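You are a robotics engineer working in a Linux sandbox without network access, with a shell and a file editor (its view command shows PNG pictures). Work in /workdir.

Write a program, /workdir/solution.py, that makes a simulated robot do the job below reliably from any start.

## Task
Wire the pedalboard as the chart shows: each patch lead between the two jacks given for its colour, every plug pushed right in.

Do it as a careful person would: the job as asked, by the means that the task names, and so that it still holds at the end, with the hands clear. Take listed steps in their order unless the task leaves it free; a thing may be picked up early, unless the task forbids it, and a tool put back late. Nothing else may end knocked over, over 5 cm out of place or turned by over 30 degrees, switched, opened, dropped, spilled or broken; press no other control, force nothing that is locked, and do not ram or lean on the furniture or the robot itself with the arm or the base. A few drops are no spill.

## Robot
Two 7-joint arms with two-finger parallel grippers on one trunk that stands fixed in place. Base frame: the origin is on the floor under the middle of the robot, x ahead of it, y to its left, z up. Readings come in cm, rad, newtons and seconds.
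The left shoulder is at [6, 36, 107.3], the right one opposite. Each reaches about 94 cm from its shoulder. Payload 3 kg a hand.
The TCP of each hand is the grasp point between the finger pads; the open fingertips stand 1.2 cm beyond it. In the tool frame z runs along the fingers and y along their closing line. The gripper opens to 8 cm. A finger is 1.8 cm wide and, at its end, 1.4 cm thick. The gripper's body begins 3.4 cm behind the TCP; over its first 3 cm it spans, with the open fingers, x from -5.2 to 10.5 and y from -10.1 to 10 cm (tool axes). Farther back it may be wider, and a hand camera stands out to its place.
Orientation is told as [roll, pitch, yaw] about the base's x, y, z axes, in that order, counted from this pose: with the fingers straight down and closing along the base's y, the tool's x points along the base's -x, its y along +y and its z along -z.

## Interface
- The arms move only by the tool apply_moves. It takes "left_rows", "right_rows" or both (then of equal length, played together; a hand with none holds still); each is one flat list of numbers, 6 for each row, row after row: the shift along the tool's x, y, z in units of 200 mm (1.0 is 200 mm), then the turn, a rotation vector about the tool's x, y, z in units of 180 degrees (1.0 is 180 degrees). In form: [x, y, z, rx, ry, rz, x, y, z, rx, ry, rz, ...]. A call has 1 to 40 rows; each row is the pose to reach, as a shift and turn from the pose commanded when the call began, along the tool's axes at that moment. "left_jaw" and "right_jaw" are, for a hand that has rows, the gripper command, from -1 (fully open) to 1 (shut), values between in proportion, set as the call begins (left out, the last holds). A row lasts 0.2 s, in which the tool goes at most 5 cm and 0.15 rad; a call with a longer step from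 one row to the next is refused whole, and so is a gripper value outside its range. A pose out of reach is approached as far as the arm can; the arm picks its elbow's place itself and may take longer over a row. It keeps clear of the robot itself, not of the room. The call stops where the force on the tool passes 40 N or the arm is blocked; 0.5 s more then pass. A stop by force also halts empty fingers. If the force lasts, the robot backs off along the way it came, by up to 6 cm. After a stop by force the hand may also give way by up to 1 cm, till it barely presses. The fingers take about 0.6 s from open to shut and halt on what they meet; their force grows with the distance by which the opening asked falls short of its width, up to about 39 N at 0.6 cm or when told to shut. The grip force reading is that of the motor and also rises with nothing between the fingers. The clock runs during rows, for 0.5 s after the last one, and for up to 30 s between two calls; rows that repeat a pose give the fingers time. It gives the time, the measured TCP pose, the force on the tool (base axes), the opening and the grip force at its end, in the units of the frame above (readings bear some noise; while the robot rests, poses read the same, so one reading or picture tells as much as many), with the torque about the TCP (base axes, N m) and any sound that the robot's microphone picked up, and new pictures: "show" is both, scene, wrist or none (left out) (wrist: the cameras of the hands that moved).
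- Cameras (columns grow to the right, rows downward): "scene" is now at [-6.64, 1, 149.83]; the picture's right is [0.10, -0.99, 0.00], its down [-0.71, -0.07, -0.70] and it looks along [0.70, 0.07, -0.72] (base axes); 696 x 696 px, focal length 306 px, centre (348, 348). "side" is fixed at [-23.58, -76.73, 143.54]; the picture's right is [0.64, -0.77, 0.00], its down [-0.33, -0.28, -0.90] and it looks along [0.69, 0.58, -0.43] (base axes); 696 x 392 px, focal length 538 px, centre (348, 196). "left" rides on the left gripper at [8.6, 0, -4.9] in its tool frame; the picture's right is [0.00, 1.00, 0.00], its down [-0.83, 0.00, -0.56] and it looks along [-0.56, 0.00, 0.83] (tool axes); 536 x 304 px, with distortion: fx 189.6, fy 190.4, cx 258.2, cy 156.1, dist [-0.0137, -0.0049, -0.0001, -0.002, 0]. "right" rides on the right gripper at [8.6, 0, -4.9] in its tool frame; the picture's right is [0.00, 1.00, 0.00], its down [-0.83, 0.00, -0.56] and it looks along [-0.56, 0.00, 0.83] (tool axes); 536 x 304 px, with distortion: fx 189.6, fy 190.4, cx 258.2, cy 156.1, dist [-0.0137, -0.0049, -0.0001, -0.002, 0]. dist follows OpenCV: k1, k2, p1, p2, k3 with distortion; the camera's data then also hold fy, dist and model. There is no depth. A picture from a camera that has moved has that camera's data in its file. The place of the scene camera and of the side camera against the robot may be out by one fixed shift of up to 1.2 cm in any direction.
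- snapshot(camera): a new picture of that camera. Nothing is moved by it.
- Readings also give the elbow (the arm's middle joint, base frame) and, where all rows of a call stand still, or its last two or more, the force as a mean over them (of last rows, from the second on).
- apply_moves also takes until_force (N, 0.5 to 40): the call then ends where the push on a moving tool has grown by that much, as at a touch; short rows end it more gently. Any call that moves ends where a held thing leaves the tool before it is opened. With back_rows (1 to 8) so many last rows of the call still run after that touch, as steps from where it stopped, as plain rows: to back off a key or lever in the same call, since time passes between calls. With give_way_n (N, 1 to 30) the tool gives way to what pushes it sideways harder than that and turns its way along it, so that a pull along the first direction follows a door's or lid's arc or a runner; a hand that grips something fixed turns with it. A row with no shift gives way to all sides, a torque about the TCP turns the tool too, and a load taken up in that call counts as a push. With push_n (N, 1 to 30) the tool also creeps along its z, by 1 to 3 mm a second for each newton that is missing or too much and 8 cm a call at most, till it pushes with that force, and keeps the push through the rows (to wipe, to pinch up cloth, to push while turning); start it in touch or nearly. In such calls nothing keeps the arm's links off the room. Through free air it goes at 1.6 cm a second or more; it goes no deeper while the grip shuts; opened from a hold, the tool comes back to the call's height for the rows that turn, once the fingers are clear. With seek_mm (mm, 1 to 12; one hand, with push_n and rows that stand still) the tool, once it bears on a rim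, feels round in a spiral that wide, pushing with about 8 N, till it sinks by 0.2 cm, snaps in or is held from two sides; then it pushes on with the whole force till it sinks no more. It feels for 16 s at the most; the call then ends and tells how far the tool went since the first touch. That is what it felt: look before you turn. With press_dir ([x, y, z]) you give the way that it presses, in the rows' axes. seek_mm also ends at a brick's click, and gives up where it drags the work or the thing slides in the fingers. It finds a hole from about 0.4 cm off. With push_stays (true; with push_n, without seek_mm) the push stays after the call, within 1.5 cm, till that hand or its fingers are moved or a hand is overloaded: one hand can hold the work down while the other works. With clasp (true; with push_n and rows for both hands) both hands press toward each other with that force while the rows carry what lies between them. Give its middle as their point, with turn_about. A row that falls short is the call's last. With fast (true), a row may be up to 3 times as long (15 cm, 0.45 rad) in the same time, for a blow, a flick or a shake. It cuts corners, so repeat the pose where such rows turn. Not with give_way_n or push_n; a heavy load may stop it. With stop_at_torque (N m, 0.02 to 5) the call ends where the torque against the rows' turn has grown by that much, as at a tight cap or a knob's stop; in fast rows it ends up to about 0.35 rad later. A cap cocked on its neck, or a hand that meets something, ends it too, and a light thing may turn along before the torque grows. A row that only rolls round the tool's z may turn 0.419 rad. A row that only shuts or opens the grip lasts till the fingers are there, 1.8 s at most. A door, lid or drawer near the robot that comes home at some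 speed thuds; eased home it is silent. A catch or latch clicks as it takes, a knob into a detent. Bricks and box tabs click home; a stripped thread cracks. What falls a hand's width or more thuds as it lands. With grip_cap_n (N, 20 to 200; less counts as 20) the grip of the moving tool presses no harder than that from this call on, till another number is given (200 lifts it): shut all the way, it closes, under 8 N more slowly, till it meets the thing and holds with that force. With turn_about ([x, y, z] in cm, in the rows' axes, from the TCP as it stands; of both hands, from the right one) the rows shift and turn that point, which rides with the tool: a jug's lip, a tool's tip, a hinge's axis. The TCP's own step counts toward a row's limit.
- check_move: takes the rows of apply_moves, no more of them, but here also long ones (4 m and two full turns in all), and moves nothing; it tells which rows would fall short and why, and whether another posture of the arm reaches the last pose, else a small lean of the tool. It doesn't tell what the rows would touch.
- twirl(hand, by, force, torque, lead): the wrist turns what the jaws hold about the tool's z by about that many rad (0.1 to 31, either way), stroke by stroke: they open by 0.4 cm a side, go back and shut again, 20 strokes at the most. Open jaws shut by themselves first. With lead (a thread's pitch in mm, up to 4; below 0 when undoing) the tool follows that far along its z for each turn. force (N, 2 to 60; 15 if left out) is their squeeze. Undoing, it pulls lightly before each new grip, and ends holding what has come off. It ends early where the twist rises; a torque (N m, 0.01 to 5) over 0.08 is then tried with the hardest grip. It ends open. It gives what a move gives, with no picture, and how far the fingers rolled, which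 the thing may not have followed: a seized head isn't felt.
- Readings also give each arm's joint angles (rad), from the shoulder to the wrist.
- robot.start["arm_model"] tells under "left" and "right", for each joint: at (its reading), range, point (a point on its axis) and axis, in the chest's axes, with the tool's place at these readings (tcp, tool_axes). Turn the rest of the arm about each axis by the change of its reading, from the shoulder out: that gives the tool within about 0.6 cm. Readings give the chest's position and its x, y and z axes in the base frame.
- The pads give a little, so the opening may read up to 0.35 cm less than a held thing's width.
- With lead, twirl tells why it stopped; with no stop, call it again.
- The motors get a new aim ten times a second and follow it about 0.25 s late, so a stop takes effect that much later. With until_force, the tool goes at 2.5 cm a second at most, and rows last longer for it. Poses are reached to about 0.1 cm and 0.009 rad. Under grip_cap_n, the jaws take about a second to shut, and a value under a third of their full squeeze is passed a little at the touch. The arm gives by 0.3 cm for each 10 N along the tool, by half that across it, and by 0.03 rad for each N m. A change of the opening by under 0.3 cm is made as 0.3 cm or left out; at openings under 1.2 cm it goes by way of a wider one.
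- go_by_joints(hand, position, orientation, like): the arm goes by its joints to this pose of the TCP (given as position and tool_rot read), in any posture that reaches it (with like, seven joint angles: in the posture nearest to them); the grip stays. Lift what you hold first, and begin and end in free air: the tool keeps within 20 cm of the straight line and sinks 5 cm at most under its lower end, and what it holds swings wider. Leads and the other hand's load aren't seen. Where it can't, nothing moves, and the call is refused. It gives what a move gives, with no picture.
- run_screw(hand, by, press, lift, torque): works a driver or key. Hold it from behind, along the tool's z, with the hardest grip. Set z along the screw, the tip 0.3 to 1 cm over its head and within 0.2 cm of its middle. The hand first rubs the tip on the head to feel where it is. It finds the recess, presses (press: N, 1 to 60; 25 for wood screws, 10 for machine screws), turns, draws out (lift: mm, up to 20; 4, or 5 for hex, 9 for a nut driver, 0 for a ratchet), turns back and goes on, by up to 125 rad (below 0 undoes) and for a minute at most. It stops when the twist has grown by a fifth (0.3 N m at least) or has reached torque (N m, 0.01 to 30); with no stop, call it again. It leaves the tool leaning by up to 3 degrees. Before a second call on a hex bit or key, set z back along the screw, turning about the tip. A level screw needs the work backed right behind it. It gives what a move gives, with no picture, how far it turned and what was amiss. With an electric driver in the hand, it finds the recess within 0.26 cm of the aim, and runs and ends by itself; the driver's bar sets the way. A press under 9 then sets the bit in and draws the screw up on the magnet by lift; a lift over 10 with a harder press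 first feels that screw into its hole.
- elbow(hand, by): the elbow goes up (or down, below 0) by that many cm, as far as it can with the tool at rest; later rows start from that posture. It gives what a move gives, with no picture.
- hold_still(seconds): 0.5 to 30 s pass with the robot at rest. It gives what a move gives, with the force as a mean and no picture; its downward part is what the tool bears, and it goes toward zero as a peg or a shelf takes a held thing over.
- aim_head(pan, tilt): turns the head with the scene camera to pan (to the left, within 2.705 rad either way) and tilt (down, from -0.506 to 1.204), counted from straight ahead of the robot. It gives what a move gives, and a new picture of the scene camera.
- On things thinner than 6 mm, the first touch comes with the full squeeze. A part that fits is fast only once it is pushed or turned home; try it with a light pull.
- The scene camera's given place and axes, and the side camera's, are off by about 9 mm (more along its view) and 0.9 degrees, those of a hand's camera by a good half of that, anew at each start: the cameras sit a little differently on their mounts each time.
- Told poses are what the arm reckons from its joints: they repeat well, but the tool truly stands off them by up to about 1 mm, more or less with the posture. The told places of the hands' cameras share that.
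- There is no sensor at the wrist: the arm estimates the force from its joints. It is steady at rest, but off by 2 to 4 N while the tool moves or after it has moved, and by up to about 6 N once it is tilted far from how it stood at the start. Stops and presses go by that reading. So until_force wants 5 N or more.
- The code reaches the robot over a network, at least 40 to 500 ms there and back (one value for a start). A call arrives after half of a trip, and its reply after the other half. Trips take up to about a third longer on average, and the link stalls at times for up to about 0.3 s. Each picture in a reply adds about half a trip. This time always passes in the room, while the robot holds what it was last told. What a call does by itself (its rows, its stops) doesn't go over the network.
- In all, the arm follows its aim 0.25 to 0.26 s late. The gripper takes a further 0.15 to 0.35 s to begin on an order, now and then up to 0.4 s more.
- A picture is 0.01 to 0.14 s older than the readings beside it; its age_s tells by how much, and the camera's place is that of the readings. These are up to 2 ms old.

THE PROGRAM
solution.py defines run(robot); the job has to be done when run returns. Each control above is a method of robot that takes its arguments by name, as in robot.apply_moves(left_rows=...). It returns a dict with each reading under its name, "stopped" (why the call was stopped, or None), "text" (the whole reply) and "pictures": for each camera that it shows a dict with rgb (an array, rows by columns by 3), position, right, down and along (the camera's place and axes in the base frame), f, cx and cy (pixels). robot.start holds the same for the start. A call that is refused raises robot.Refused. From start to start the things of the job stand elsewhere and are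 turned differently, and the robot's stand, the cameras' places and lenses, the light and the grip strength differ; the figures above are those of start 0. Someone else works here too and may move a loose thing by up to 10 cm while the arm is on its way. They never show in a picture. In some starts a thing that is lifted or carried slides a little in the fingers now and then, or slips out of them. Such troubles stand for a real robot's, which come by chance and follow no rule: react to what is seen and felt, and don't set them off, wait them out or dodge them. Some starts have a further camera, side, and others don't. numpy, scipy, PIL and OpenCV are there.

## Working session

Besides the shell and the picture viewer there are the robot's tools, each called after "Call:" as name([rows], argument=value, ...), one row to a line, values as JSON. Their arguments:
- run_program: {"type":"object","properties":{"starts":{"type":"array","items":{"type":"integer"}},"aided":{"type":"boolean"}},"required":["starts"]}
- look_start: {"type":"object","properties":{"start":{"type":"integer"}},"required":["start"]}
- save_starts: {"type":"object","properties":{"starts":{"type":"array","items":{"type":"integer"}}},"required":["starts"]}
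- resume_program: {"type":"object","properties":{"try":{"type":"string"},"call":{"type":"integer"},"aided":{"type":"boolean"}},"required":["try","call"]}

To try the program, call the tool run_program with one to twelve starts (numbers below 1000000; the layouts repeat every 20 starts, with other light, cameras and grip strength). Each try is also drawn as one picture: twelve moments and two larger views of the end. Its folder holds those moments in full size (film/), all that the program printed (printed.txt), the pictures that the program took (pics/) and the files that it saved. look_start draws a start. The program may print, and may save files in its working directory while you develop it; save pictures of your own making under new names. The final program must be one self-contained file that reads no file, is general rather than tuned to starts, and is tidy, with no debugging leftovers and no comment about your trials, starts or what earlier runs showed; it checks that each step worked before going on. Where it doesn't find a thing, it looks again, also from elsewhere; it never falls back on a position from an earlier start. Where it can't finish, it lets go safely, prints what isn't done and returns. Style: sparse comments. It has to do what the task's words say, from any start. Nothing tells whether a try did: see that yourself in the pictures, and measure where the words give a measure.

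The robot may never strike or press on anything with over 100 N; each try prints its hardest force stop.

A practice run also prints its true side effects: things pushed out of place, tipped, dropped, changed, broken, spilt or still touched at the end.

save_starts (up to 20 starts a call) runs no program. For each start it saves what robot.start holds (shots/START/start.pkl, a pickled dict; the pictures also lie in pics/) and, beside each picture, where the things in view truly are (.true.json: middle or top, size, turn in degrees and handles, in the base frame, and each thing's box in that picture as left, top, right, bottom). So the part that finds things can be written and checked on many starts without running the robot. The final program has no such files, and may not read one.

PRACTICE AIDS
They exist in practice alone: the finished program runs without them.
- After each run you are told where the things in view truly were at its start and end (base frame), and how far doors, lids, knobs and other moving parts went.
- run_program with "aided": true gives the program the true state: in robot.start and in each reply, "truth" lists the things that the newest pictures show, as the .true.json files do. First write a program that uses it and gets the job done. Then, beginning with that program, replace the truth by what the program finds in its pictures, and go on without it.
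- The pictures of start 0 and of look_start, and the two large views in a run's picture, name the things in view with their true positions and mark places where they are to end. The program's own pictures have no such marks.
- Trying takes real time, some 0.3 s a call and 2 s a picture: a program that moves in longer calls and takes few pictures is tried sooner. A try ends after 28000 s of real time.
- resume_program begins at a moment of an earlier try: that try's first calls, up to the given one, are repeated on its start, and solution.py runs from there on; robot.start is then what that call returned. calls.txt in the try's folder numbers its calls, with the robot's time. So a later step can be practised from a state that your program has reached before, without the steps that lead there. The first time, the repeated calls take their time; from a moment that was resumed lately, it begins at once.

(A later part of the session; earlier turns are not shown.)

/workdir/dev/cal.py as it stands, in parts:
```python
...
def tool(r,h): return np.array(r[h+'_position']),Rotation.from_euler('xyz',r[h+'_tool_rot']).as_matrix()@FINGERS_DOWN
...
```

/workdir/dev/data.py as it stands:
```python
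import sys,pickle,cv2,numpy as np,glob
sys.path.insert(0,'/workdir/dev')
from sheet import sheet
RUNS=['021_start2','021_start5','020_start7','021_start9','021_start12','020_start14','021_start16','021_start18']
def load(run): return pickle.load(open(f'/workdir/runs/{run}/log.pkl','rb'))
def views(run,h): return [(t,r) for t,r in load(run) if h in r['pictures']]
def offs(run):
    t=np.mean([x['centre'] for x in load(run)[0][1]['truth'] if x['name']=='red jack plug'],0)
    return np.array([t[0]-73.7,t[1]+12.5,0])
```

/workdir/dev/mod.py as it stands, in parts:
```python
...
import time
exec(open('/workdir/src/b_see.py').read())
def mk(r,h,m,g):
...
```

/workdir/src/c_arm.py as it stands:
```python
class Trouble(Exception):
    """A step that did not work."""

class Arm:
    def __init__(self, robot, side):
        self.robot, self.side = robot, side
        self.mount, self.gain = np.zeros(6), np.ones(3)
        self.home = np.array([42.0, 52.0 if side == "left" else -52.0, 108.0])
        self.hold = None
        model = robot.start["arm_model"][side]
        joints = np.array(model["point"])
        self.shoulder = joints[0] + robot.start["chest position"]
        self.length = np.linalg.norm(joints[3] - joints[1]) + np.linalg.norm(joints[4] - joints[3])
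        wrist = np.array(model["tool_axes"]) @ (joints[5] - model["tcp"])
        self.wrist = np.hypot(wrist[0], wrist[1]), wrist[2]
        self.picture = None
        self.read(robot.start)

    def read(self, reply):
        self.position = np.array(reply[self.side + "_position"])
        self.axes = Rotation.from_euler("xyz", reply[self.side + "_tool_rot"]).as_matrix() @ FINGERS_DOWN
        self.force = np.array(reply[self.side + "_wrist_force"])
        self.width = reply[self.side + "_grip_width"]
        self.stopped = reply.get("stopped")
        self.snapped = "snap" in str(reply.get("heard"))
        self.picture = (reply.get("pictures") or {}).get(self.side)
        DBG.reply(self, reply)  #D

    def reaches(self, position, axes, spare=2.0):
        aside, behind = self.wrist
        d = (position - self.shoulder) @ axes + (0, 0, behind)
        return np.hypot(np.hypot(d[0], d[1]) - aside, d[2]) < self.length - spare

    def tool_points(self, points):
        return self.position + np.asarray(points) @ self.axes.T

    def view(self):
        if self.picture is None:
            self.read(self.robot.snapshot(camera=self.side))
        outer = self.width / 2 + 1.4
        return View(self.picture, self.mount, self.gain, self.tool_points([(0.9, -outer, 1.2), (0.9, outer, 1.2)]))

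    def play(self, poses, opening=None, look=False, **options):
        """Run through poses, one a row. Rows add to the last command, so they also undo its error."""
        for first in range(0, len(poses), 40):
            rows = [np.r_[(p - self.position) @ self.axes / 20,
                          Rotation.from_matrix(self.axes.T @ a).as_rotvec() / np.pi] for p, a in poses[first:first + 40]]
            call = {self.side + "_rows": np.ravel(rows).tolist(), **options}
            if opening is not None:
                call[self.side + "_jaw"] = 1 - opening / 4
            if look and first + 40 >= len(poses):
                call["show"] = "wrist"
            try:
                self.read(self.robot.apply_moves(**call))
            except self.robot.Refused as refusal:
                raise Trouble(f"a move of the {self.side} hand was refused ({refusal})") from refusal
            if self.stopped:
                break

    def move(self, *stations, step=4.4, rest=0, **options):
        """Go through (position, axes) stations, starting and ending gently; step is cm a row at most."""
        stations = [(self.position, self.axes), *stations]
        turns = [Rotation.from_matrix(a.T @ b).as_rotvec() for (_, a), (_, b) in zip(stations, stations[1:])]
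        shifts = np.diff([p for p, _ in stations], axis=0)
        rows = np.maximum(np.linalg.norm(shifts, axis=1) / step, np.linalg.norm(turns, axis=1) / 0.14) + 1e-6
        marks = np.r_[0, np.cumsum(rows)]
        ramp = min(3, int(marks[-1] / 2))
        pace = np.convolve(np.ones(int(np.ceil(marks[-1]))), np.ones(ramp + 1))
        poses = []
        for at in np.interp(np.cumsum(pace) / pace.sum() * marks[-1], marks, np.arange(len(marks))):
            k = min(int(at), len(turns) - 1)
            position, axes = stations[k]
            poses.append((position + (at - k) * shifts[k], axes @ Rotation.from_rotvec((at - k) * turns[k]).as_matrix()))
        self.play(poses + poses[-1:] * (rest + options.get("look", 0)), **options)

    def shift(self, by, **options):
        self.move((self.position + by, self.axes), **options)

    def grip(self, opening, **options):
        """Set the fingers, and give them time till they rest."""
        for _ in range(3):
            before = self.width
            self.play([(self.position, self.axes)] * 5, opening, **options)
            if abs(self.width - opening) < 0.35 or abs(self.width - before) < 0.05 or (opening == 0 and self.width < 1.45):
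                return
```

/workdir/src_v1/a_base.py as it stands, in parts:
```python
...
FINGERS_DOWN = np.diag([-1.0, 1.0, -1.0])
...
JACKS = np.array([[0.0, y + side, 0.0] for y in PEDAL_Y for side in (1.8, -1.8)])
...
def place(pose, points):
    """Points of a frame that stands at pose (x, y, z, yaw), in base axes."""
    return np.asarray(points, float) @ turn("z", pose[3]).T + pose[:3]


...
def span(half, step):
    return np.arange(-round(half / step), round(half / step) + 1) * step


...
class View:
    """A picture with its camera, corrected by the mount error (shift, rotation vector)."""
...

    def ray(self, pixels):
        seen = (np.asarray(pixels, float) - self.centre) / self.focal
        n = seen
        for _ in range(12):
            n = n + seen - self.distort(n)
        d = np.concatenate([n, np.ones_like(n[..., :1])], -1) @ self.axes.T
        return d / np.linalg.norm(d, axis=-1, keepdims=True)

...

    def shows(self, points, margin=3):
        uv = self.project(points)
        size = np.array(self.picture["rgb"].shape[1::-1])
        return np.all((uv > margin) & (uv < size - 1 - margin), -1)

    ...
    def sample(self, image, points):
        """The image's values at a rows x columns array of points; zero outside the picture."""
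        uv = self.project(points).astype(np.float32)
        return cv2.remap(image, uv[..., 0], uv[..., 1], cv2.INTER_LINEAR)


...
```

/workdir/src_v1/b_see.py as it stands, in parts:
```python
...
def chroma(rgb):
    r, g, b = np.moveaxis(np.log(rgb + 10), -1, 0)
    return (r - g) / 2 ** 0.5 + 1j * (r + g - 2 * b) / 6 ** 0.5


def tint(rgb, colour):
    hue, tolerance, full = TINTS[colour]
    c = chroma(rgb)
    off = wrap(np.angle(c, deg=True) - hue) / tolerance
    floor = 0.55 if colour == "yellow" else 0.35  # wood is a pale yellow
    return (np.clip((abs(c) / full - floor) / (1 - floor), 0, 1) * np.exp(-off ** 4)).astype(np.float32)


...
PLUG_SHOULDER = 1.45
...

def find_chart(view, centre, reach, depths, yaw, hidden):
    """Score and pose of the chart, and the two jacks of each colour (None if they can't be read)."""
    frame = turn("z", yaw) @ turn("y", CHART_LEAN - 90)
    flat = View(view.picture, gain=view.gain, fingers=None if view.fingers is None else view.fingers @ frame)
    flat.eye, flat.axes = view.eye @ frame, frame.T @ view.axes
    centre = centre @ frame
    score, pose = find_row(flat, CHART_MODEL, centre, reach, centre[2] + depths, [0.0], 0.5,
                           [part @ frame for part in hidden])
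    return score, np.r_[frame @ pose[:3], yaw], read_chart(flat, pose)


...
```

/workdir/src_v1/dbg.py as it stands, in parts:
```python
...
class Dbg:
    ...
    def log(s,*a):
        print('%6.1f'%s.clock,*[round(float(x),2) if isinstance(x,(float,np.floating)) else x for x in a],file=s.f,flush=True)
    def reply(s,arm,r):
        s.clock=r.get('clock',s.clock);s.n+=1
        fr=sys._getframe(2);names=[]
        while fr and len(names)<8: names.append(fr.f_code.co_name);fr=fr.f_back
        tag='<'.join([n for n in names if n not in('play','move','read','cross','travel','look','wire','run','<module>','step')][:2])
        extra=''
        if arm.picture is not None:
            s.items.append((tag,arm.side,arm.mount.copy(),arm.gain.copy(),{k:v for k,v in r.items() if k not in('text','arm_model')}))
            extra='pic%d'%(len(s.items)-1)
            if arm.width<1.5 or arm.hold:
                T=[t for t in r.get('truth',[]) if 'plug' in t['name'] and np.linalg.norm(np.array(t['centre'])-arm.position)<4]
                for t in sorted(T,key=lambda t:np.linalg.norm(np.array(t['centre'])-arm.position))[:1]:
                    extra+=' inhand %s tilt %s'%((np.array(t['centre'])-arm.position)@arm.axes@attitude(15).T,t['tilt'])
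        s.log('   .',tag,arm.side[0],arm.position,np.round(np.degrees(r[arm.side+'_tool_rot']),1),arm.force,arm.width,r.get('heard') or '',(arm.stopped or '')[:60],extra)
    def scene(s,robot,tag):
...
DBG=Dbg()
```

View /workdir/start0/pics/000_scene.png

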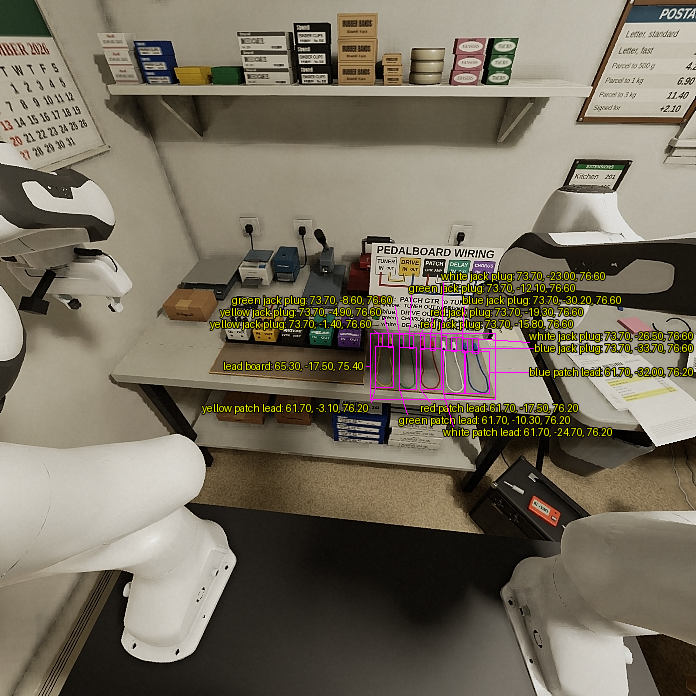

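```bash
cd /workdir; ls runs/023_start0 runs/023_start0/film; cat dev/cal.py | head -30; cat dev/sumry.py; cat dev/land.py; cat dev/pc.py; cat dev/lg.py
```

```text
runs/023_start0:
calls.txt
film
film.png
log.pkl
log.txt
pics
printed.txt
solution.py

runs/023_start0/film:
00_0s.png
01_46s.png
02_72s.png
03_115s.png
04_164s.png
05_227s.png
06_276s.png
07_387s.png
08_509s.png
09_647s.png
10_698s.png
11_785s.png
import sys;sys.path.insert(0,'/workdir/dev');sys.path.insert(0,'/workdir/src')
from data import *
from a_base import *
np.set_printoptions(precision=2,suppress=True,linewidth=200)
def tool(r,h): return np.array(r[h+'_position']),Rotation.from_euler('xyz',r[h+'_tool_rot']).as_matrix()@FINGERS_DOWN
def padmount(run,h):
    V=views(run,h);op=[r for t,r in V if r[h+'_grip_width']>7.9]
    r0=op[0];p,R=tool(r0,h);pads=p+np.array([PAD*[1,-1,1],PAD])@R.T
    pic0=r0['pictures'][h]
    uv=find_pads([r['pictures'][h] for r in op],View(pic0).project(pads))
    f=least_squares(lambda m:np.r_[(View(pic0,m).project(pads)-uv).ravel()/0.3,m[:3]/0.4,m[3:]/0.006],np.zeros(6))
    return f.x,white_balance([r['pictures'][h] for r in op])
import sys,re,glob,numpy as np
def nums(s): return [float(x) for x in re.findall(r'-?\d+\.?\d*(?:e-?\d+)?',s)]
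for d in sorted(glob.glob(f'/workdir/runs/{sys.argv[1]}*')):
    print('==',d.split('/')[-1]);cur='';ped=None;lastjack=None
    for l in open(d+'/log.txt'):
        w=l.split()
        if w[1]=='survey': ped=np.array(nums(l[l.index('['):l.index(']')]))
        if w[1]=='track': ped2=np.array(nums(l[l.index('['):l.index(']')]));cur+=' ped%s'%np.round(ped2-ped,1)[[0,1,3]].tolist() if np.abs(ped2-ped).max()>0.45 else '';ped=ped2
        if w[1]=='PLAN':
            p=nums(l[l.index('['):l.index(']')]);rest=l[l.index(']')+1:].split()
            cur=f'{float(w[0]):4.0f} {w[2][0]} {w[3][0]} j{rest[0]} at({p[0]-ped[0]:.0f},{p[1]-ped[1]:.0f},{p[3]:.0f}) lane {float(rest[1]):.0f}'
        if w[1]=='fit': sk=w[w.index('skew')+1];sc=w[3]
        if 'inhand' in l:
            h=nums(l[l.index('inhand'):]) 
            if 'grip<pick' in l: cur+=f' s{sk} f{sc} h({h[0]:.2f},{h[2]:.2f},{h[3]:.0f})'
            elif ' insert' in l: cur+=f'>({h[0]:.2f},{h[2]:.2f},{h[3]:.0f})'
        if w[1]=='push': cur+=f' p{w[3]}';mf=0
        if w[1]=='twist': 
            q=nums(l[l.index('['):]);mf=max(mf,-q[3]);last=q[0]
        if w[1]=='IN': print(cur,f'n{w[5]} F{mf:.0f} end{last:.2f}','' if w[4]=='True' else 'NOSNAP');cur=''
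        if w[1]=='TROUBLE' and cur: print(cur,'TROUBLE',' '.join(w[2:8]));cur=''
import sys,re,glob,numpy as np,pickle,ast
def nums(s): return [float(x) for x in re.findall(r'-?\d+\.?\d*(?:e-?\d+)?',s)]
names={'y':'yellow','r':'red','g':'green','b':'blue','w':'white'}
for d in sorted(glob.glob(f'/workdir/runs/{sys.argv[1]}*')):
    P=pickle.load(open(d+'/log.pkl','rb'));cur=None
    for l in open(d+'/log.txt'):
        w=l.split()
        if w[1]=='survey': ped=np.array(nums(l[l.index('['):l.index(']')]))
        if w[1]=='PLAN': col=w[2];rest=l[l.index(']')+1:].split();k=int(rest[0]);lane=float(rest[1]);ok=rest[2]=='True';arm=w[3][0]
        if w[1]=='.' and w[2].startswith('swing'): hand=np.array(nums(l[l.index('['):l.index(']')]))
        if w[1]=='hang' and ok:
            T=[t for t in ast.literal_eval(l[l.index('['):]) if t[0]==col[0] and t[1][2]<100]
            if not T: continue
            jy=9.5*(2-k//2)+(-1.8 if k%2 else 1.8)
            B=np.array(T[0][1]);cur=f'{d.split("start")[1]:>2} {col[0]} {arm} dy{jy-lane:4.0f} hangB({B[0]-ped[0]:.1f},{B[1]-ped[1]-lane:.1f},{B[2]:.1f},t{T[0][2]})'
        m=re.search(r'pic(\d+)',l)
        if cur and m and w[1]=='.':
            tag,side,_,_,r=P[int(m.group(1))]
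            T=[t for t in r['truth'] if t['name']==col+' jack plug' and t['centre'][2]<79]
            if T:
                t=T[0];yaw=t.get('turn',t.get('turn_deg',t.get('yaw')));cur+=f' {tag[:4]}({t["centre"][0]-ped[0]:.0f},{t["centre"][1]-ped[1]-lane:.0f},{(yaw+270)%360-180:.0f})' if tag[:4] in('face','shif') else ''
            if tag.startswith('shift') or tag.startswith('table'): print(cur);cur=None
import pickle,sys,numpy as np,cv2
# usage: pc.py run:idx,idx run:idx ...
ims=[]
for a in sys.argv[1:]:
    run,idx=a.split(':');L=pickle.load(open(f'/workdir/runs/{run}/log.pkl','rb'))
    for i in map(int,idx.split(',')):
        tag,side,m,g,r=L[i];im=np.clip(r['pictures'][side]['rgb']*1.25,0,255).astype(np.uint8)[::-1,::-1].copy()
        cv2.putText(im,f'{run[4:]} {i} {tag[:12]} {side[0]}',(4,14),0,0.5,(0,255,255));ims.append(im)
while len(ims)%3: ims.append(np.zeros_like(ims[0]))
cv2.imwrite('/workdir/v/pc.png',np.vstack([np.hstack(ims[i:i+3]) for i in range(0,len(ims),3)])[...,::-1])
import sys,re
run=sys.argv[1];a,b=float(sys.argv[2]),float(sys.argv[3]);pat=sys.argv[4] if len(sys.argv)>4 else '.'
for l in open(f'/workdir/runs/{run}/log.txt'):
    t=float(l.split()[0])
    if a<=t<=b and re.search(pat,l): print(re.sub(r'\[ ','[',re.sub(r' +',' ',l.rstrip().replace('array','').replace('<_run_code','').replace('np.float64','')))[:190])
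```

```bash
cd /workdir; sed -n 1,110p runs/023_start0/log.txt | cut -c1-200
```

```text
   0.0    . __init__<__init__ l [ 40.75  59.5  112.08] [ 0.   0.1 -0.1] [0. 0. 0.] 8.0   pic0
   0.0    . __init__<__init__ r [ 44.8  -27.2  107.26] [0. 0. 0.] [0. 0. 0.] 8.0   pic1
   1.4    . park<survey l [ 42.    51.96 107.98] [0.  0.1 0. ] [2.8 0.1 0. ] 8.0   pic2
   4.3    . park<survey r [ 42.   -51.99 108.02] [0. 0. 0.] [ 0.9 -0.5  0.5] 8.0   pic3
   4.3 glance 0.65 [66.02 28.   77.    0.  ] 0.52 [ 88.29 -18.55  94.24   0.  ]
  10.5    . survey l [49.08 28.05 97.05] [ 0.   0.1 -0.1] [ 0.2  0.3 -0.3] 8.0   pic4
  13.3    . survey l [60.06 40.05 86.07] [ -0.1 -15.3   0.3] [ 2.1  0.6 -0.7] 8.0   pic5
  15.7    . survey l [50.95 27.97 87.96] [ -0.1 -15.   -0.1] [1.  1.3 0.1] 8.0   pic6
  18.1    . survey l [60.06 16.   85.95] [  0.2 -14.8   0. ] [ 0.4  1.9 -0.5] 8.0   pic7
  18.1 calibrate left [ 0.14  0.25 -0.22] [-0.77  0.61 -0.13] [66.92 28.   80.25 -0.11] 21 21 0.21 [ 0.01 -0.02 -0.01  0.03]
  18.1 calibrate left [ 0.16  0.23 -0.21] [-0.83  0.55 -0.12] [66.92 27.98 80.26 -0.12] 22 22 0.23 [ 0.01 -0.05 -0.01  0.05]
  22.9    . park<survey l [ 41.84  52.01 107.93] [ 0.  -0.3 -0.2] [ 0.1 -1.2  0.2] 8.0   
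  27.5    . survey r [49.92  6.05 97.26] [0. 0. 0.] [0.  0.8 2.9] 8.0   pic8
  29.7    . survey r [59.88  8.99 89.23] [  0.  -14.9  -0.4] [0.5 0.8 1. ] 8.0   pic9
  31.9    . survey r [54.9  -0.06 90.23] [  0.2 -15.3   0.1] [0.4 1.3 3. ] 8.0   pic10
  35.3    . chart_view<survey r [ 67.31 -18.49 110.35] [ -0.2 -27.9   0. ] [1.2 1.4 1.1] 8.0   pic11
  37.7    . table_view<survey r [ 67.53 -18.56  94.5 ] [0.2 0.1 0. ] [0.3 0.5 2.7] 8.0   pic12
  37.7 calibrate right [-0.76 -0.06 -0.41] [-0.02  0.05 -0.33] [66.92 27.98 80.26 -0.12] 16 16 0.33 [ 0.07  0.64 -0.59 -0.02]
  37.7 calibrate right [-0.77 -0.06 -0.41] [-0.02  0.07 -0.35] [66.92 27.98 80.26 -0.12] 16 16 0.3 [ 0.12  0.61 -0.42 -0.01]
  37.7 chart 0.54 [ 89.06 -17.55  96.35   0.  ] {'red': [0, 4], 'yellow': [1, 2], 'green': [6, 9], 'blue': [3, 8], 'white': [5, 7]}
  37.7 spot red [(0.7, array([ 72.56, -19.2 ,  76.56,   0.  ])), (0.65, array([ 72.56, -15.75,  76.56,   0.  ]))]
  37.7 spot yellow [(0.61, array([72.51, -4.75, 76.56,  3.  ])), (0.6, array([72.51, -1.45, 76.56,  0.  ]))]
  37.7 spot green [(0.67, array([72.56, -8.6 , 76.56,  0.  ])), (0.64, array([ 72.56, -12.1 ,  76.56,   0.  ]))]
  37.7 spot blue [(0.69, array([ 72.46, -30.15,  76.56,  -3.  ])), (0.68, array([ 72.51, -33.6 ,  76.56,  -3.  ]))]
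  37.7 spot white [(0.71, array([ 72.66, -23.1 ,  76.56,   0.  ])), (0.69, array([ 72.66, -26.65,  76.56,  -3.  ])), (0.25, array([ 77.96, -18.  ,  76.56,  99.  ]))]
  37.7 survey [66.92 27.98 80.26 -0.12] [ 89.06 -17.55  96.35   0.  ] {'red': [0, 4], 'yellow': [1, 2], 'green': [6, 9], 'blue': [3, 8], 'white': [5, 7]} {'red': [array([ 72.56, -19.2 ,  76.56,   0.  
  37.7 order ('yellow', 'red', 'white', 'green', 'blue')
  46.5    . park<table_view r [ 41.89 -51.83 108.2 ] [-0.1  0.1  0. ] [1.6 0.6 1.3] 8.0   
  51.4    . table_view<hunt l [72.28 -4.59 89.56] [ 0.   0.  -0.1] [ 1.8  0.3 -1. ] 8.0   pic13
  51.4 spot yellow [(0.63, array([72.61, -4.7 , 76.56,  0.  ])), (0.58, array([72.61, -1.25, 76.56,  0.  ]))]
  51.4 spot red [(0.77, array([ 72.56, -19.15,  76.56,  -3.  ])), (0.75, array([ 72.61, -15.65,  76.56,   0.  ]))]
  51.4 spot green [(0.77, array([72.66, -8.5 , 76.56,  0.  ])), (0.75, array([ 72.61, -11.95,  76.56,   0.  ]))]
  51.4 PLAN yellow left [72.61 -4.7  76.56  0.  ] 2 -0.57 True
  56.1    . pick l [72.35 -4.72 81.43] [  4.2 -14.8  -0.8] [ 0.2 -0.3  0.5] 2.06   pic14
  56.1 fit yellow 0.62 [72.61 -4.75 76.56  0.  ] skew 0 open 2.1
  57.8    . pick<_run_code l [72.35 -4.84 79.3 ] [  4.2 -15.2  -1.4] [0.9 0.  1.6] 2.06   
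  60.1    . pick<_run_code l [72.37 -4.78 77.39] [  4.2 -14.6  -0.8] [2.4 0.6 0.3] 2.06   
  62.3    . grip<pick l [72.38 -4.78 77.4 ] [  4.2 -14.6  -0.8] [2.5 0.5 0.6] 1.27   pic15 inhand [ 1.33  0.02 -0.8 ] tilt 90
  62.3 held Hold(colour='yellow', tilt=np.float64(14.610423775835999), drop=np.float64(0.8381682089251825), taken_from=array([72.61, -4.75, 76.56,  0.  ])) 1.27
  67.1    . swing_over<_run_code l [ 73.44  -1.12 123.58] [ -0.6 -55.3   0.4] [ 1.  -0.4  0.9] 1.27   
  71.9    . swing_over<_run_code l [ 66.99  27.42 123.63] [  0.1 -54.9  -0.2] [-1.9 -0.6  0.7] 1.27   
  71.9 hang [('y', [61.5, 23.8, 83.8], 6), ('y', [68.6, 27.4, 123.9], 130)]
  78.0    . swing_over<_run_code l [55.83 29.48 94.59] [  0.1 -15.   -0.3] [ 0.3 -0.1  1.4] 1.27   
  80.2    . face<insert l [60.95 42.79 88.73] [  0.1 -15.   -0.3] [0.4 0.  0.7] 1.27   pic16 inhand [ 1.35  0.01 -0.83] tilt 90
  80.2 track [66.96 27.92 80.26 -0.16] 12 12 True 28.5
  82.4    . insert<_run_code l [60.24 39.23 81.17] [  0.1 -14.5   0.2] [ 1.1 -0.9  0.9] 1.27   
  83.8    . insert<_run_code l [61.05 39.34 81.11] [  0.1 -14.5  -0.3] [ 0.9 -1.   1.1] 1.27   
  85.4    . insert<_run_code l [61.68 39.22 81.2 ] [ -0.4 -14.6  -0.2] [0.8 0.1 1.6] 1.27   pic17 inhand [ 1.33 -0.01 -0.89] tilt 90
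  90.0    . insert<_run_code l [64.18 39.25 81.13] [  0.1 -14.6  -0.1] [ 1.5  0.5 -1. ] 1.27  stopped in row 17 (left hand): the force on the tool changed 
  90.0 push 2 -1.11 [ 0.7  0.4 -2.6] False
  94.3    . drive_home<insert l [64.28 39.26 81.09] [  0.  -14.3  -0.1] [-10.2   0.7   2.6] 1.27   
  94.3 twist 0.55 [-1.01  0.03  0.83] [-11.    0.6   1. ] False
  98.5    . drive_home<insert l [64.58 39.27 81.07] [ -0.4 -14.4  -0.1] [-7.   1.4  3. ] 1.27   
  98.5 twist 0.2 [-0.71  0.04  0.81] [-7.8  1.3  1.4] False
 102.6    . drive_home<insert l [64.9  39.31 81.06] [ -0.1 -14.4  -0.4] [-3.9 -1.5  2.1] 1.27   
 102.6 twist 0.31 [-0.39  0.08  0.8 ] [-4.7 -1.6  0.5] False
 106.8    . drive_home<insert l [65.32 39.24 81.07] [ -0.3 -14.5   0. ] [-10.2   3.    1.2] 1.27   
 106.8 twist 0.41 [0.03 0.01 0.81] [-11.    2.9  -0.4] False
 111.0    . drive_home<insert l [65.6  39.27 81.07] [ -0.1 -14.4  -0.3] [-6.3  1.2  1. ] 1.27 snap  
 111.0 twist 0.2 [0.31 0.04 0.81] [-7.1  1.1 -0.6] True
 112.2    . shift<drive_home l [65.6  39.26 81.07] [  0.  -14.4  -0.2] [-1.2  3.  -0.7] 1.27   
 112.2 IN 2 yellow True 5
 114.5    . grip<release l [65.58 39.15 81.16] [  0.1 -15.   -0.2] [-0.7  0.7  1.4] 2.17   
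 116.5    . shift<release l [65.63 39.17 84.68] [  0.1 -15.   -0.2] [ 0.6  1.5 -0.2] 2.17   pic18
 119.3    . table_view<hunt l [57.87 27.45 89.55] [ 0.   0.3 -0.1] [1.4 0.3 1.5] 2.17   pic19
 119.3 spot yellow [(0.4, array([ 59.87,  31.63,  76.56, -45.  ])), (0.26, array([63.27, 41.68, 76.56, -3.  ]))]
 119.3 PLAN yellow left [ 59.87  31.63  76.56 -45.  ] 1 4.93 True
 123.2    . pick l [59.64 31.72 81.42] [  4.  -14.9 -25.9] [0.2 1.3 0.5] 3.67   pic20
 123.2 fit yellow 0.74 [ 59.82  31.38  76.56 -48.  ] skew 20 open 3.64
 124.9    . pick<_run_code l [59.55 31.46 79.47] [  4.3 -15.2 -29.3] [1.5 0.8 1.7] 3.67   
 127.4    . pick<_run_code l [59.6  31.47 77.48] [  4.2 -15.1 -29.3] [1.4 0.6 0.1] 3.67  stopped in row 7 (left hand): the force on the tool changed  
 129.8    . grip<pick l [59.6  31.47 77.47] [  4.2 -15.1 -29.3] [1.7 0.6 0.2] 1.24   pic21 inhand [ 1.33  0.   -0.87] tilt 91
 129.8 held Hold(colour='yellow', tilt=np.float64(15.068790011940651), drop=np.float64(0.9081682089251757), taken_from=array([ 59.82,  31.38,  76.56, -48.  ])) 1.24
 133.3    . face<insert l [60.96 48.59 88.76] [  0.2 -15.   -0.1] [ 0.6 -0.5  0.6] 1.24   pic22 inhand [ 1.24  0.01 -0.86] tilt 91
 133.3 track [67.04 27.95 80.26 -0.13] 8 8 True 22.6
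 135.6    . insert<_run_code l [60.34 45.14 81.17] [  0.1 -14.9   0.1] [1.5 0.5 1.4] 1.24   
 136.9    . insert<_run_code l [61.1  45.18 81.29] [ -0.4 -14.9  -0.3] [ 0.7  0.1 -0.2] 1.24   
 138.5    . insert<_run_code l [61.75 45.21 81.22] [  0.1 -15.    0.1] [0.6 0.  1. ] 1.24   pic23 inhand [ 1.25 -0.01 -0.82] tilt 91
 143.2    . insert<_run_code l [64.32 45.14 81.15] [  0.  -15.    0.1] [1.6 1.9 0.3] 1.24  stopped in row 17 (left hand): the force on the tool changed 
 143.2 push 1 -1.06 [ 1.   1.9 -0.7] False
 147.3    . drive_home<insert l [64.48 45.16 81.12] [ -0.3 -14.9  -0.1] [-8.9 -0.8  0. ] 1.24   
 147.3 twist 0.55 [-0.9   0.    0.86] [-9.5 -0.8 -1. ] False
 151.8    . drive_home<insert l [64.7  45.18 81.1 ] [ -0.1 -14.7  -0.2] [-8.7  0.1  1.1] 1.24   
 151.8 twist 0.25 [-0.68  0.02  0.84] [-9.3  0.1  0.1] False
 155.9    . drive_home<insert l [65.   45.17 81.13] [  0.  -14.8  -0.1] [-9.4  0.8  1.6] 1.24   
 155.9 twist 0.26 [-0.38  0.01  0.87] [-10.    0.8   0.6] False
 160.1    . drive_home<insert l [65.26 45.18 81.12] [ -0.2 -14.8  -0.1] [-5.9 -1.2 -0.6] 1.24   
 160.1 twist 0.23 [-0.12  0.02  0.86] [-6.5 -1.2 -1.6] False
 164.3    . drive_home<insert l [65.57 45.16 81.13] [ -0.1 -14.8   0. ] [-10.3   1.9   0. ] 1.24   
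 164.3 twist 0.35 [0.19 0.   0.87] [-10.9   1.9  -1. ] False
 168.4    . drive_home<insert l [65.83 45.14 81.14] [  0.  -14.8   0. ] [-7.1 -0.7  1.2] 1.24 snap  
 168.4 twist 0.2 [ 0.45 -0.02  0.88] [-7.7 -0.7  0.2] True
 169.7    . shift<drive_home l [65.84 45.14 81.14] [  0.  -14.8   0. ] [-1.8 -0.5 -1. ] 1.24   
 169.7 IN 1 yellow True 6
 171.8    . grip<release l [65.92 45.15 81.22] [ -0.1 -15.4   0. ] [ 0.6 -0.6  0.3] 2.23   
 173.8    . shift<release l [65.93 45.13 84.72] [ -0.1 -15.4   0. ] [ 0.3 -0.4  1.6] 2.23   pic24
 177.5    . park<table_view l [ 42.08  51.96 108.07] [ 0.   0.  -0.1] [ 0.5 -0.3 -0.6] 2.23   
 181.4    . table_view<hunt r [ 72.06 -19.09  89.52] [-0.1  0.2  0. ] [-0.6 -1.  -0.4] 8.0   pic25
 181.4 spot red [(0.77, array([ 72.61, -19.2 ,  76.56,   0.  ])), (0.75, array([ 72.61, -15.75,  76.56,   0.  ]))]
 181.4 spot green [(0.77, array([72.61, -8.5 , 76.56,  3.  ])), (0.74, array([ 72.66, -12.05,  76.56,   0.  ]))]
 181.4 spot blue [(0.72, array([ 72.56, -30.1 ,  76.56,   0.  ])), (0.71, array([ 72.56, -33.65,  76.56,  -3.  ]))]
 181.4 spot white [(0.73, array([ 72.66, -23.05,  76.56,   0.  ])), (0.67, array([ 72.66, -26.65,  76.56,  -3.  ])), (0.4, array([ 78.01, -10.95,  76.56,  99.  ]))]
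 181.4 PLAN red right [ 72.61 -19.2   76.56   0.  ] 4 -10.07 False
 186.2    . pick r [ 72.44 -19.25  81.3 ] [ -0.1 -15.2   0. ] [0.7 1.9 2.6] 2.11   pic26
 186.2 fit red 0.77 [ 72.76 -19.25  76.56   0.  ] skew 0 open 2.1
 187.9    . pick<_run_code r [ 72.41 -19.25  79.25] [  0.4 -15.   -0.2] [ 1.8 -0.4  2.3] 2.11   
 190.3    . pick<_run_code r [ 72.5  -19.15  77.37] [ -0.1 -15.    0. ] [0.7 0.4 2.3] 2.11   
 192.7    . grip<pick r [ 72.51 -19.15  77.4 ] [ -0.1 -15.    0. ] [0.9 0.5 2.5] 1.26   pic27 inhand [ 1.19 -0.05 -0.8 ] tilt 90
 192.7 held Hold(colour='red', tilt=np.float64(15.01149423242757), drop=np.float64(0.8381682089251825), taken_from=array([ 72.76, -19.25,  76.56,   0.  ])) 1.26
 192.7 pass -18.07 8
```

View /workdir/runs/023_start0/film.png

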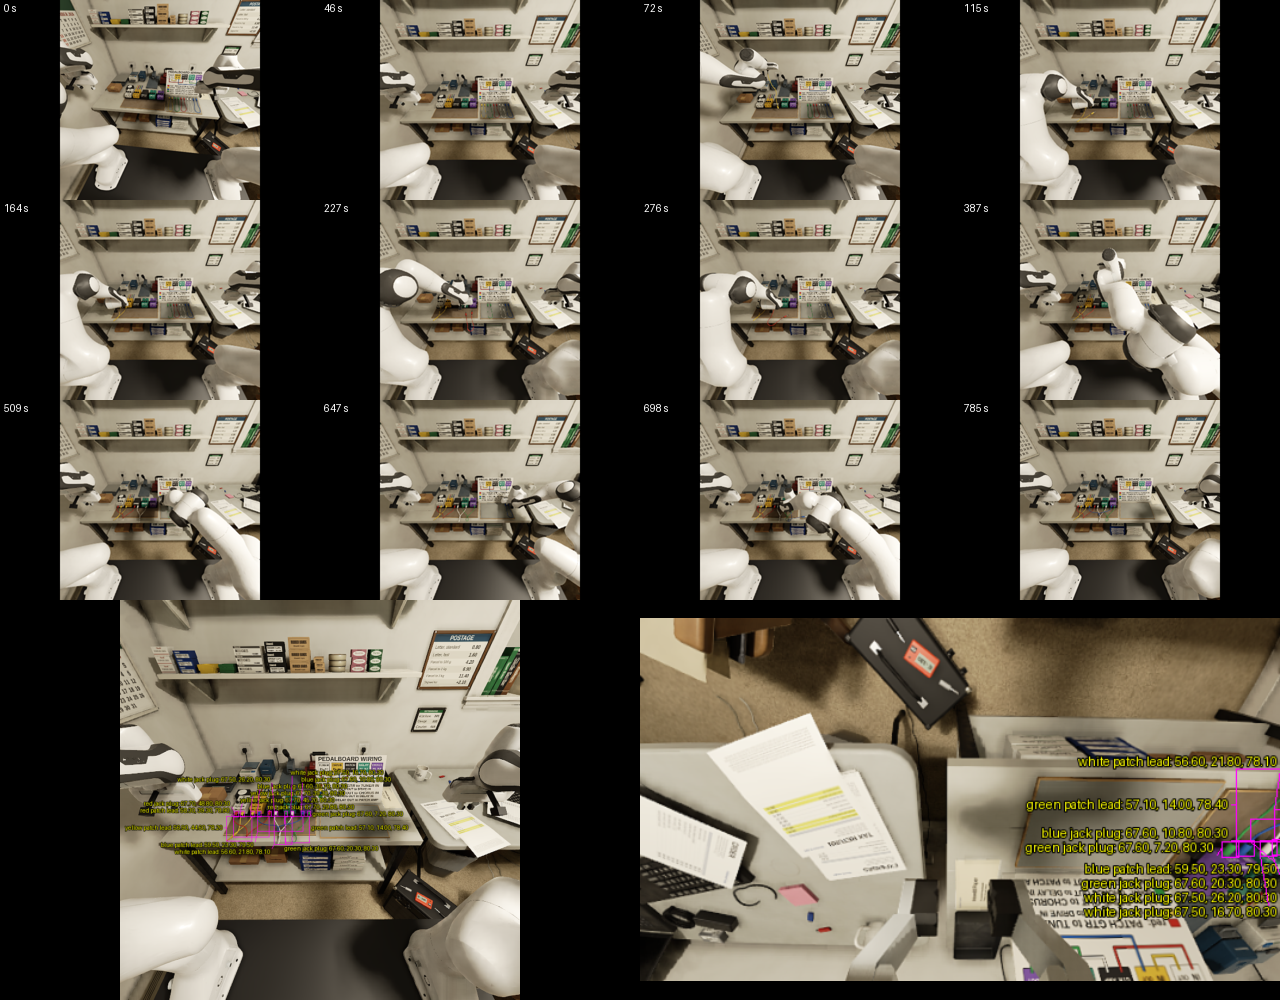

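```bash
cd /workdir/dev; python3 land.py 023 | cut -c1-110; cat ../runs/023_start0/printed.txt | tail -20 | cut -c1-300
```

```text
 0 y l dy  12 hangB(-5.4,-3.6,83.8,t6) face(-6,3,-46) shif(-6,3,-48)
 0 r l dy  12 hangB(-7.7,0.3,84.2,t3) face(-12,-2,-60) shif(-11,-2,-52)
 0 w r dy  10 hangB(-10.4,0.2,84.2,t7) face(-5,-1,-43) shif(-5,-2,-55)
 0 g r dy  13 hangB(-9.4,0.4,83.9,t5) face(-4,1,-45) shif(-5,1,-46)
 0 b r dy  17 hangB(-0.1,0.2,84.1,t12) face(-10,1,117) face(-10,3,116) face(-11,2,-70) shif(-12,2,-85)
10 y l dy  12 hangB(-7.6,0.3,83.7,t3) face(-6,2,-33) shif(-6,2,-32)
10 r l dy  12 hangB(-10.3,6.2,83.8,t4) face(-9,2,-62)
11 y l dy  12 hangB(-6.3,-1.2,83.6,t2) face(-9,-2,-65) shif(-10,-3,-64)
11 w r dy -12 hangB(-5.8,-5.8,83.4,t4) face(-4,-3,32) shif(-3,-4,34)
11 g r dy  13 hangB(-0.1,2.9,83.8,t10) face(-5,3,159) shif(-6,1,-42)
11 b r dy  18 hangB(-5.6,1.3,84.2,t3) face(-11,1,112) shif(-12,1,-86)
16 r l dy -12 hangB(-5.6,0.9,84.1,t2) face(-11,-4,44) shif(-11,-4,38)
16 w l dy  16 hangB(-1.2,0.5,83.1,t7) face(-5,2,-31)
16 w l dy  16 hangB(-6.9,1.4,83.7,t5) face(-7,1,127) shif(-8,0,-66)
16 g r dy  13 hangB(-4.9,1.4,83.5,t4) face(-7,2,-51)
16 g r dy  13 hangB(-0.4,2.2,83.5,t12) face(-7,2,-24)
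16 b r dy  12 hangB(-3.6,0.7,83.9,t6) face(-4,1,-35)
17 y l dy  12 hangB(-0.5,-1.7,83.6,t3) face(-9,1,-48) shif(-9,1,-35)
17 r l dy  12 hangB(-6.1,3.0,84.0,t4) face(-6,3,-31) shif(-6,3,-29)
17 w r dy  12 hangB(-7.1,0.6,83.3,t0) face(-10,2,-47) shif(-9,2,-35)
17 g r dy  13 hangB(-2.6,1.9,83.4,t8) face(-8,1,-58) shif(-8,1,-59)
18 y l dy  12 hangB(-2.7,-1.4,83.4,t7) face(-5,1,-52) shif(-6,0,-56)
18 w r dy -12 hangB(-5.5,1.3,83.2,t3) face(-8,-0,33) shif(-8,-1,31)
18 g r dy  13 hangB(-2.2,2.1,83.4,t8) face(-11,1,-72) shif(-12,1,-81)
18 b r dy  18 hangB(-8.3,-0.0,84.4,t3) face(-7,2,135) shif(-7,2,-62)
19 y l dy  12 hangB(-2.0,2.1,83.6,t9) face(-6,0,-49) shif(-6,0,-50)
19 r r dy  12 hangB(-8.2,-1.0,84.4,t3) face(-5,2,-47) shif(-5,1,-53)
19 w r dy  12 hangB(-7.8,0.4,83.5,t2) face(-8,1,-58) shif(-8,0,-71)
19 g r dy  13 hangB(-2.7,2.5,83.6,t9) face(-8,1,-58) shif(-8,1,-59)
19 b r dy  17 hangB(-4.0,-0.9,84.1,t5) face(-4,0,-42) shif(-4,0,-43)
 2 y l dy  12 hangB(-1.1,2.1,83.7,t12) face(-5,1,-42) shif(-5,0,-54)
 2 r l dy  12 hangB(-9.3,-1.1,84.5,t6) face(-8,0,-45) shif(-8,0,-42)
 2 w l dy  12 hangB(-4.3,-5.2,84.0,t9) face(-7,-3,-42) shif(-7,-3,-43)
 2 g r dy  13 hangB(-7.2,0.3,83.5,t2) face(-10,1,-63)
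 2 b r dy  12 hangB(-8.0,-0.3,84.4,t3) face(-9,0,-52)
 2 b r dy  14 hangB(0.8,3.8,84.2,t14) face(-2,3,-129)
 2 b r dy  14 hangB(-3.5,-2.5,84.1,t5) face(-10,-1,-63)
 2 b r dy  14 hangB(-6.1,0.6,84.3,t3) face(-8,-0,-44)
 3 y l dy  12 hangB(-2.9,6.6,84.4,t14) face(-6,3,-46) shif(-6,3,-48)
 3 w l dy  12 hangB(-0.7,-1.8,82.9,t5) face(-4,-0,-20)
 3 w l dy  12 hangB(-10.1,-1.5,84.1,t8) face(-4,1,-26) shif(-4,1,-29)
 3 g r dy  13 hangB(-4.2,1.6,83.5,t6) face(-6,2,-52) shif(-7,2,-65)
 3 b r dy  17 hangB(-9.2,0.6,84.5,t5) face(-10,-0,-36)
 3 b r dy  17 hangB(-1.3,-0.8,84.1,t9) face(-5,-1,-27)
 4 y l dy  12 hangB(-3.5,2.1,83.4,t7) face(-7,1,-56) shif(-7,1,-56)
 4 r r dy  12 hangB(-2.0,-1.5,83.7,t9) face(-6,-1,-63) shif(-7,-1,-61)
 4 w r dy  12 hangB(-5.4,-2.8,83.3,t5) face(-12,-1,-72) shif(-14,-1,-92)
 4 g r dy  13 hangB(-7.9,0.5,83.6,t3) face(-11,1,-68) shif(-12,1,-85)
 4 b r dy  17 hangB(-9.7,-0.1,84.6,t5) face(-11,1,-59) shif(-11,1,-57)
 8 y l dy  12 hangB(-7.4,1.6,83.6,t4) face(-7,-2,-39) shif(-7,-2,-39)
 8 r l dy  12 hangB(-0.6,-0.7,83.6,t11) face(-11,-0,-42) shif(-10,-0,-46)
 8 w r dy  12 hangB(-7.3,0.8,83.3,t2) face(-5,-1,-49) shif(-6,-1,-49)
 8 g r dy  13 hangB(-3.2,2.5,83.7,t8) face(-9,0,-61) shif(-10,0,-69)
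 8 b r dy  16 hangB(-0.0,-0.8,84.3,t12) face(-10,1,-56) shif(-10,1,-54)
 9 w l dy  12 hangB(-7.8,1.5,83.9,t3) face(-10,1,-59) shif(-11,1,-72)
 9 b l dy -12 hangB(-5.8,0.9,84.3,t3) face(-5,-1,26) shif(-4,-2,28)
plugged 10
```

```bash
cd /workdir; rm -rf src_v2; cp -r src src_v2; python3 - <<'E'
import re
p='src/c_arm.py';s=open(p).read()
head=s[:s.index('class Arm:')]
body='''class Arm:
    def __init__(self, robot, side):
        self.robot, self.side = robot, side
        self.mount, self.gain = np.zeros(6), np.ones(3)
        self.home = np.array([42.0, 48.0 if side == "left" else -48.0, 108.0])
        self.hold = None
        model = robot.start["arm_model"][side]
        chest, frame = np.array(robot.start["chest position"]), np.array(robot.start["chest axes"])
        points = chest + model["point"] @ frame
        self.hinges = list(zip(points, model["axis"] @ frame, model["at"]))
        self.limits = np.transpose(model["range"]) + [[0.1], [-0.1]]
        self.tool = chest + model["tcp"] @ frame, (model["tool_axes"] @ frame).T
        self.shoulder = points[0]
        self.length = np.linalg.norm(points[3] - points[1]) + np.linalg.norm(points[4] - points[3])
        wrist = (points[5] - self.tool[0]) @ self.tool[1]
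        self.wrist = np.hypot(wrist[0], wrist[1]), wrist[2]
        self.read(robot.start)

    def read(self, reply):
        self.position = np.array(reply[self.side + "_position"])
        self.axes = Rotation.from_euler("xyz", reply[self.side + "_tool_rot"]).as_matrix() @ FINGERS_DOWN
        self.joints = np.array(reply[self.side + "_joint angles"])
        self.force = np.array(reply[self.side + "_wrist_force"])
        self.width = reply[self.side + "_grip_width"]
        self.stopped = reply.get("stopped")
        self.snapped = "snap" in str(reply.get("heard"))
        self.picture = (reply.get("pictures") or {}).get(self.side)
        DBG.reply(self, reply)  #D

    def send(self, control, **arguments):
        try:
            self.read(control(**arguments))
        except self.robot.Refused as refusal:
            raise Trouble(f"a move of the {self.side} hand was refused ({refusal})") from refusal

    def reaches(self, position, axes, spare=2.0):
        aside, behind = self.wrist
        x, y, z = np.transpose((position - self.shoulder) @ axes)
        return np.hypot(np.hypot(x, y) - aside, z + behind) < self.length - spare

    def nearest(self, position, axes, freedom=(1, 1, 0)):
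        """The position, drawn in toward the shoulder till the arm reaches it."""
        while not self.reaches(position, axes):
            position = position + 0.02 * (self.shoulder - position) * freedom
        return position

    def posture(self, position, axes):
        """Joint angles for a pose with the elbow up, or None."""
        def residuals(joints):
            p, a = self.tool
            for (point, axis, zero), angle in zip(self.hinges[::-1], joints[::-1]):
                r = cv2.Rodrigues(axis * (angle - zero))[0]
                p, a = point + r @ (p - point), r @ a
            return np.r_[p - position, 30 * (a - axes).ravel(), 0.2 * joints[2], 0.1 * joints[4]]

        wrist = position + self.wrist[1] * axes[:, 2] - self.shoulder
        bearing, yaw = np.arctan2(wrist[1], wrist[0]), np.arctan2(-axes[0, 1], axes[1, 1])
        sense = self.hinges[0][1][2]
        guess = np.clip([sense * bearing, 0.3, 0, 2.1, 0, 0.7, sense * (bearing - yaw)], *self.limits)
        fit = least_squares(residuals, guess, bounds=self.limits, ftol=1e-3, max_nfev=60)
        return fit.x if abs(fit.fun[:12]).max() < 0.1 else None

    def astray(self):
        """Whether the rows have let the arm drift far from the elbow-up posture."""
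        joints = self.posture(self.position, self.axes)
        return joints is not None and abs(joints - self.joints).max() > 0.8

    def tool_points(self, points):
        return self.position + np.asarray(points) @ self.axes.T

    def view(self):
        if self.picture is None:
            self.send(self.robot.snapshot, camera=self.side)
        outer = self.width / 2 + 1.4
        return View(self.picture, self.mount, self.gain, self.tool_points([(0.9, -outer, 1.2), (0.9, outer, 1.2)]))

    def check_arrival(self, position):
        if self.stopped or np.linalg.norm(self.position - position) > 1.5:
            raise Trouble(f"the {self.side} hand was held up ({self.stopped})")

    def go(self, position, axes):
        """Travel through free air by the joints, in stretches short enough to stay near the straight line."""
        start, first = self.position, self.axes
        swing = Rotation.from_matrix(first.T @ axes).as_rotvec()
        stretches = 1 + int(np.linalg.norm(position - start) / 45)
        for share in np.arange(1, stretches + 1) / stretches:
            p, a = start + share * (position - start), first @ Rotation.from_rotvec(share * swing).as_matrix()
            joints = self.posture(p, a)
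            if joints is None and share < 1:
                continue
            if joints is None:
                raise Trouble(f"the {self.side} hand does not reach {np.round(p)}")
            self.send(self.robot.go_by_joints, hand=self.side, position=p.tolist(), like=joints.tolist(),
                      orientation=Rotation.from_matrix(a @ FINGERS_DOWN).as_euler("xyz").tolist())
            self.check_arrival(p)

    def play(self, poses, opening=None, look=False, **options):
        """Run through poses, one a row. Rows add to the last command, so they also undo its error."""
        for first in range(0, len(poses), 40):
            rows = [np.r_[(p - self.position) @ self.axes / 20,
                          Rotation.from_matrix(self.axes.T @ a).as_rotvec() / np.pi]
                    for p, a in poses[first:first + 40]]
            call = {self.side + "_rows": np.ravel(rows).tolist(), **options}
            if opening is not None:
                call[self.side + "_jaw"] = 1 - opening / 4
            if look and first + 40 >= len(poses):
                call["show"] = "wrist"
            self.send(self.robot.apply_moves, **call)
            if self.stopped:
                break

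    def move(self, *stations, step=4.4, rest=0, **options):
        """Go through (position, axes) stations, starting and ending gently; step is cm a row at most."""
        stations = [(self.position, self.axes), *stations]
        turns = [Rotation.from_matrix(a.T @ b).as_rotvec() for (_, a), (_, b) in zip(stations, stations[1:])]
        shifts = np.diff([p for p, _ in stations], axis=0)
        rows = np.maximum(np.linalg.norm(shifts, axis=1) / step, np.linalg.norm(turns, axis=1) / 0.14) + 1e-6
        marks = np.r_[0, np.cumsum(rows)]
        ramp = min(3, int(marks[-1] / 2))
        pace = np.convolve(np.ones(int(np.ceil(marks[-1]))), np.ones(ramp + 1))
        poses = []
        for at in np.interp(np.cumsum(pace) / pace.sum() * marks[-1], marks, np.arange(len(marks))):
            k = min(int(at), len(turns) - 1)
            position, axes = stations[k]
            part = Rotation.from_rotvec((at - k) * turns[k]).as_matrix()
            poses.append((position + (at - k) * shifts[k], axes @ part))
        self.play(poses + poses[-1:] * (rest + options.get("look", 0)), **options)

    def shift(self, by, **options):
        self.move((self.position + by, self.axes), **options)

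    def grip(self, opening, **options):
        """Set the fingers, and give them time till they rest."""
        for _ in range(3):
            before = self.width
            self.play([(self.position, self.axes)] * 5, opening, **options)
            there = self.width < 1.45 if opening == 0 else abs(self.width - opening) < 0.35
            if there or abs(self.width - before) < 0.05:
                return
'''
open(p,'w').write(head+body)

p='src/a_base.py';s=open(p).read()
a=s.index('    def ray(self');b=s.index('    def shows(')
open('dev/viewray.txt','w').write(s[a:b])
open(p,'w').write(s[:a]+s[b:])

p='src/b_see.py';s=open(p).read()
s=s.replace('''def find_chart(view''','''def sight_seat(view, pose, k, colour):
    """How far a plug of this colour stands out of jack k, judged by its rear face; None if none shows there."""
    gaps, angles = np.arange(-0.6, 3.0, 0.04), np.radians(span(60, 10))
    centres = JACKS[k] - np.outer(2 * PLUG_SHOULDER + gaps, (1, 0, 0))
    arc = np.c_[0 * angles, np.sin(angles), np.cos(angles)]
    rgb = view.rgb
    ring, relief = (view.sample(rgb, place(pose, centres[:, None] + radius * arc)) for radius in (0.5, 0.32))
    contrast = np.log((ring.max(-1) + 10) / (relief.max(-1) + 10)).mean(1)
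    shade = ring.mean(1)
    contrast[abs(chroma(shade)) > 0.2 if colour == "white" else tint(shade, colour) < 0.25] = 0
    DBG.log("seat?", k, colour, gaps[contrast.argmax()], contrast.max())  #D
    return gaps[contrast.argmax()] if contrast.max() > 0.3 else None


def find_chart(view''')
open(p,'w').write(s)

p='src/dbg.py';s=open(p).read()
s=s.replace("'read','cross'","'read','send','cross'").replace("s.log('   .',tag,","extra+=' q%s'%np.round(arm.joints,1).tolist() if tag[:2] in('go','sw','sh') else ''\n        s.log('   .',tag,")
open(p,'w').write(s)
E
python3 - <<'E'
import pickle
S=pickle.load(open('/workdir/shots/0/start.pkl','rb'))
m=S['arm_model']['left'];print({k:type(v) for k,v in m.items()},m['range'],type(S['chest axes']))
E
grep -n "on_level\|\.ray(" /workdir/src/*.py /workdir/dev/{mod,cal,data,seat,land,sumry,pc}.py
```

```text
{'at': <class 'list'>, 'range': <class 'list'>, 'point': <class 'list'>, 'axis': <class 'list'>, 'slides': <class 'list'>, 'tcp': <class 'list'>, 'tool_axes': <class 'list'>} [[-2.86234, 2.86234], [-1.72788, 1.72788], [-2.86234, 2.86234], [0.10472, 3.03687], [-2.86234, 2.86234], [-0.57596, 3.12414], [-3.64774, 2.07694]] <class 'list'>
```

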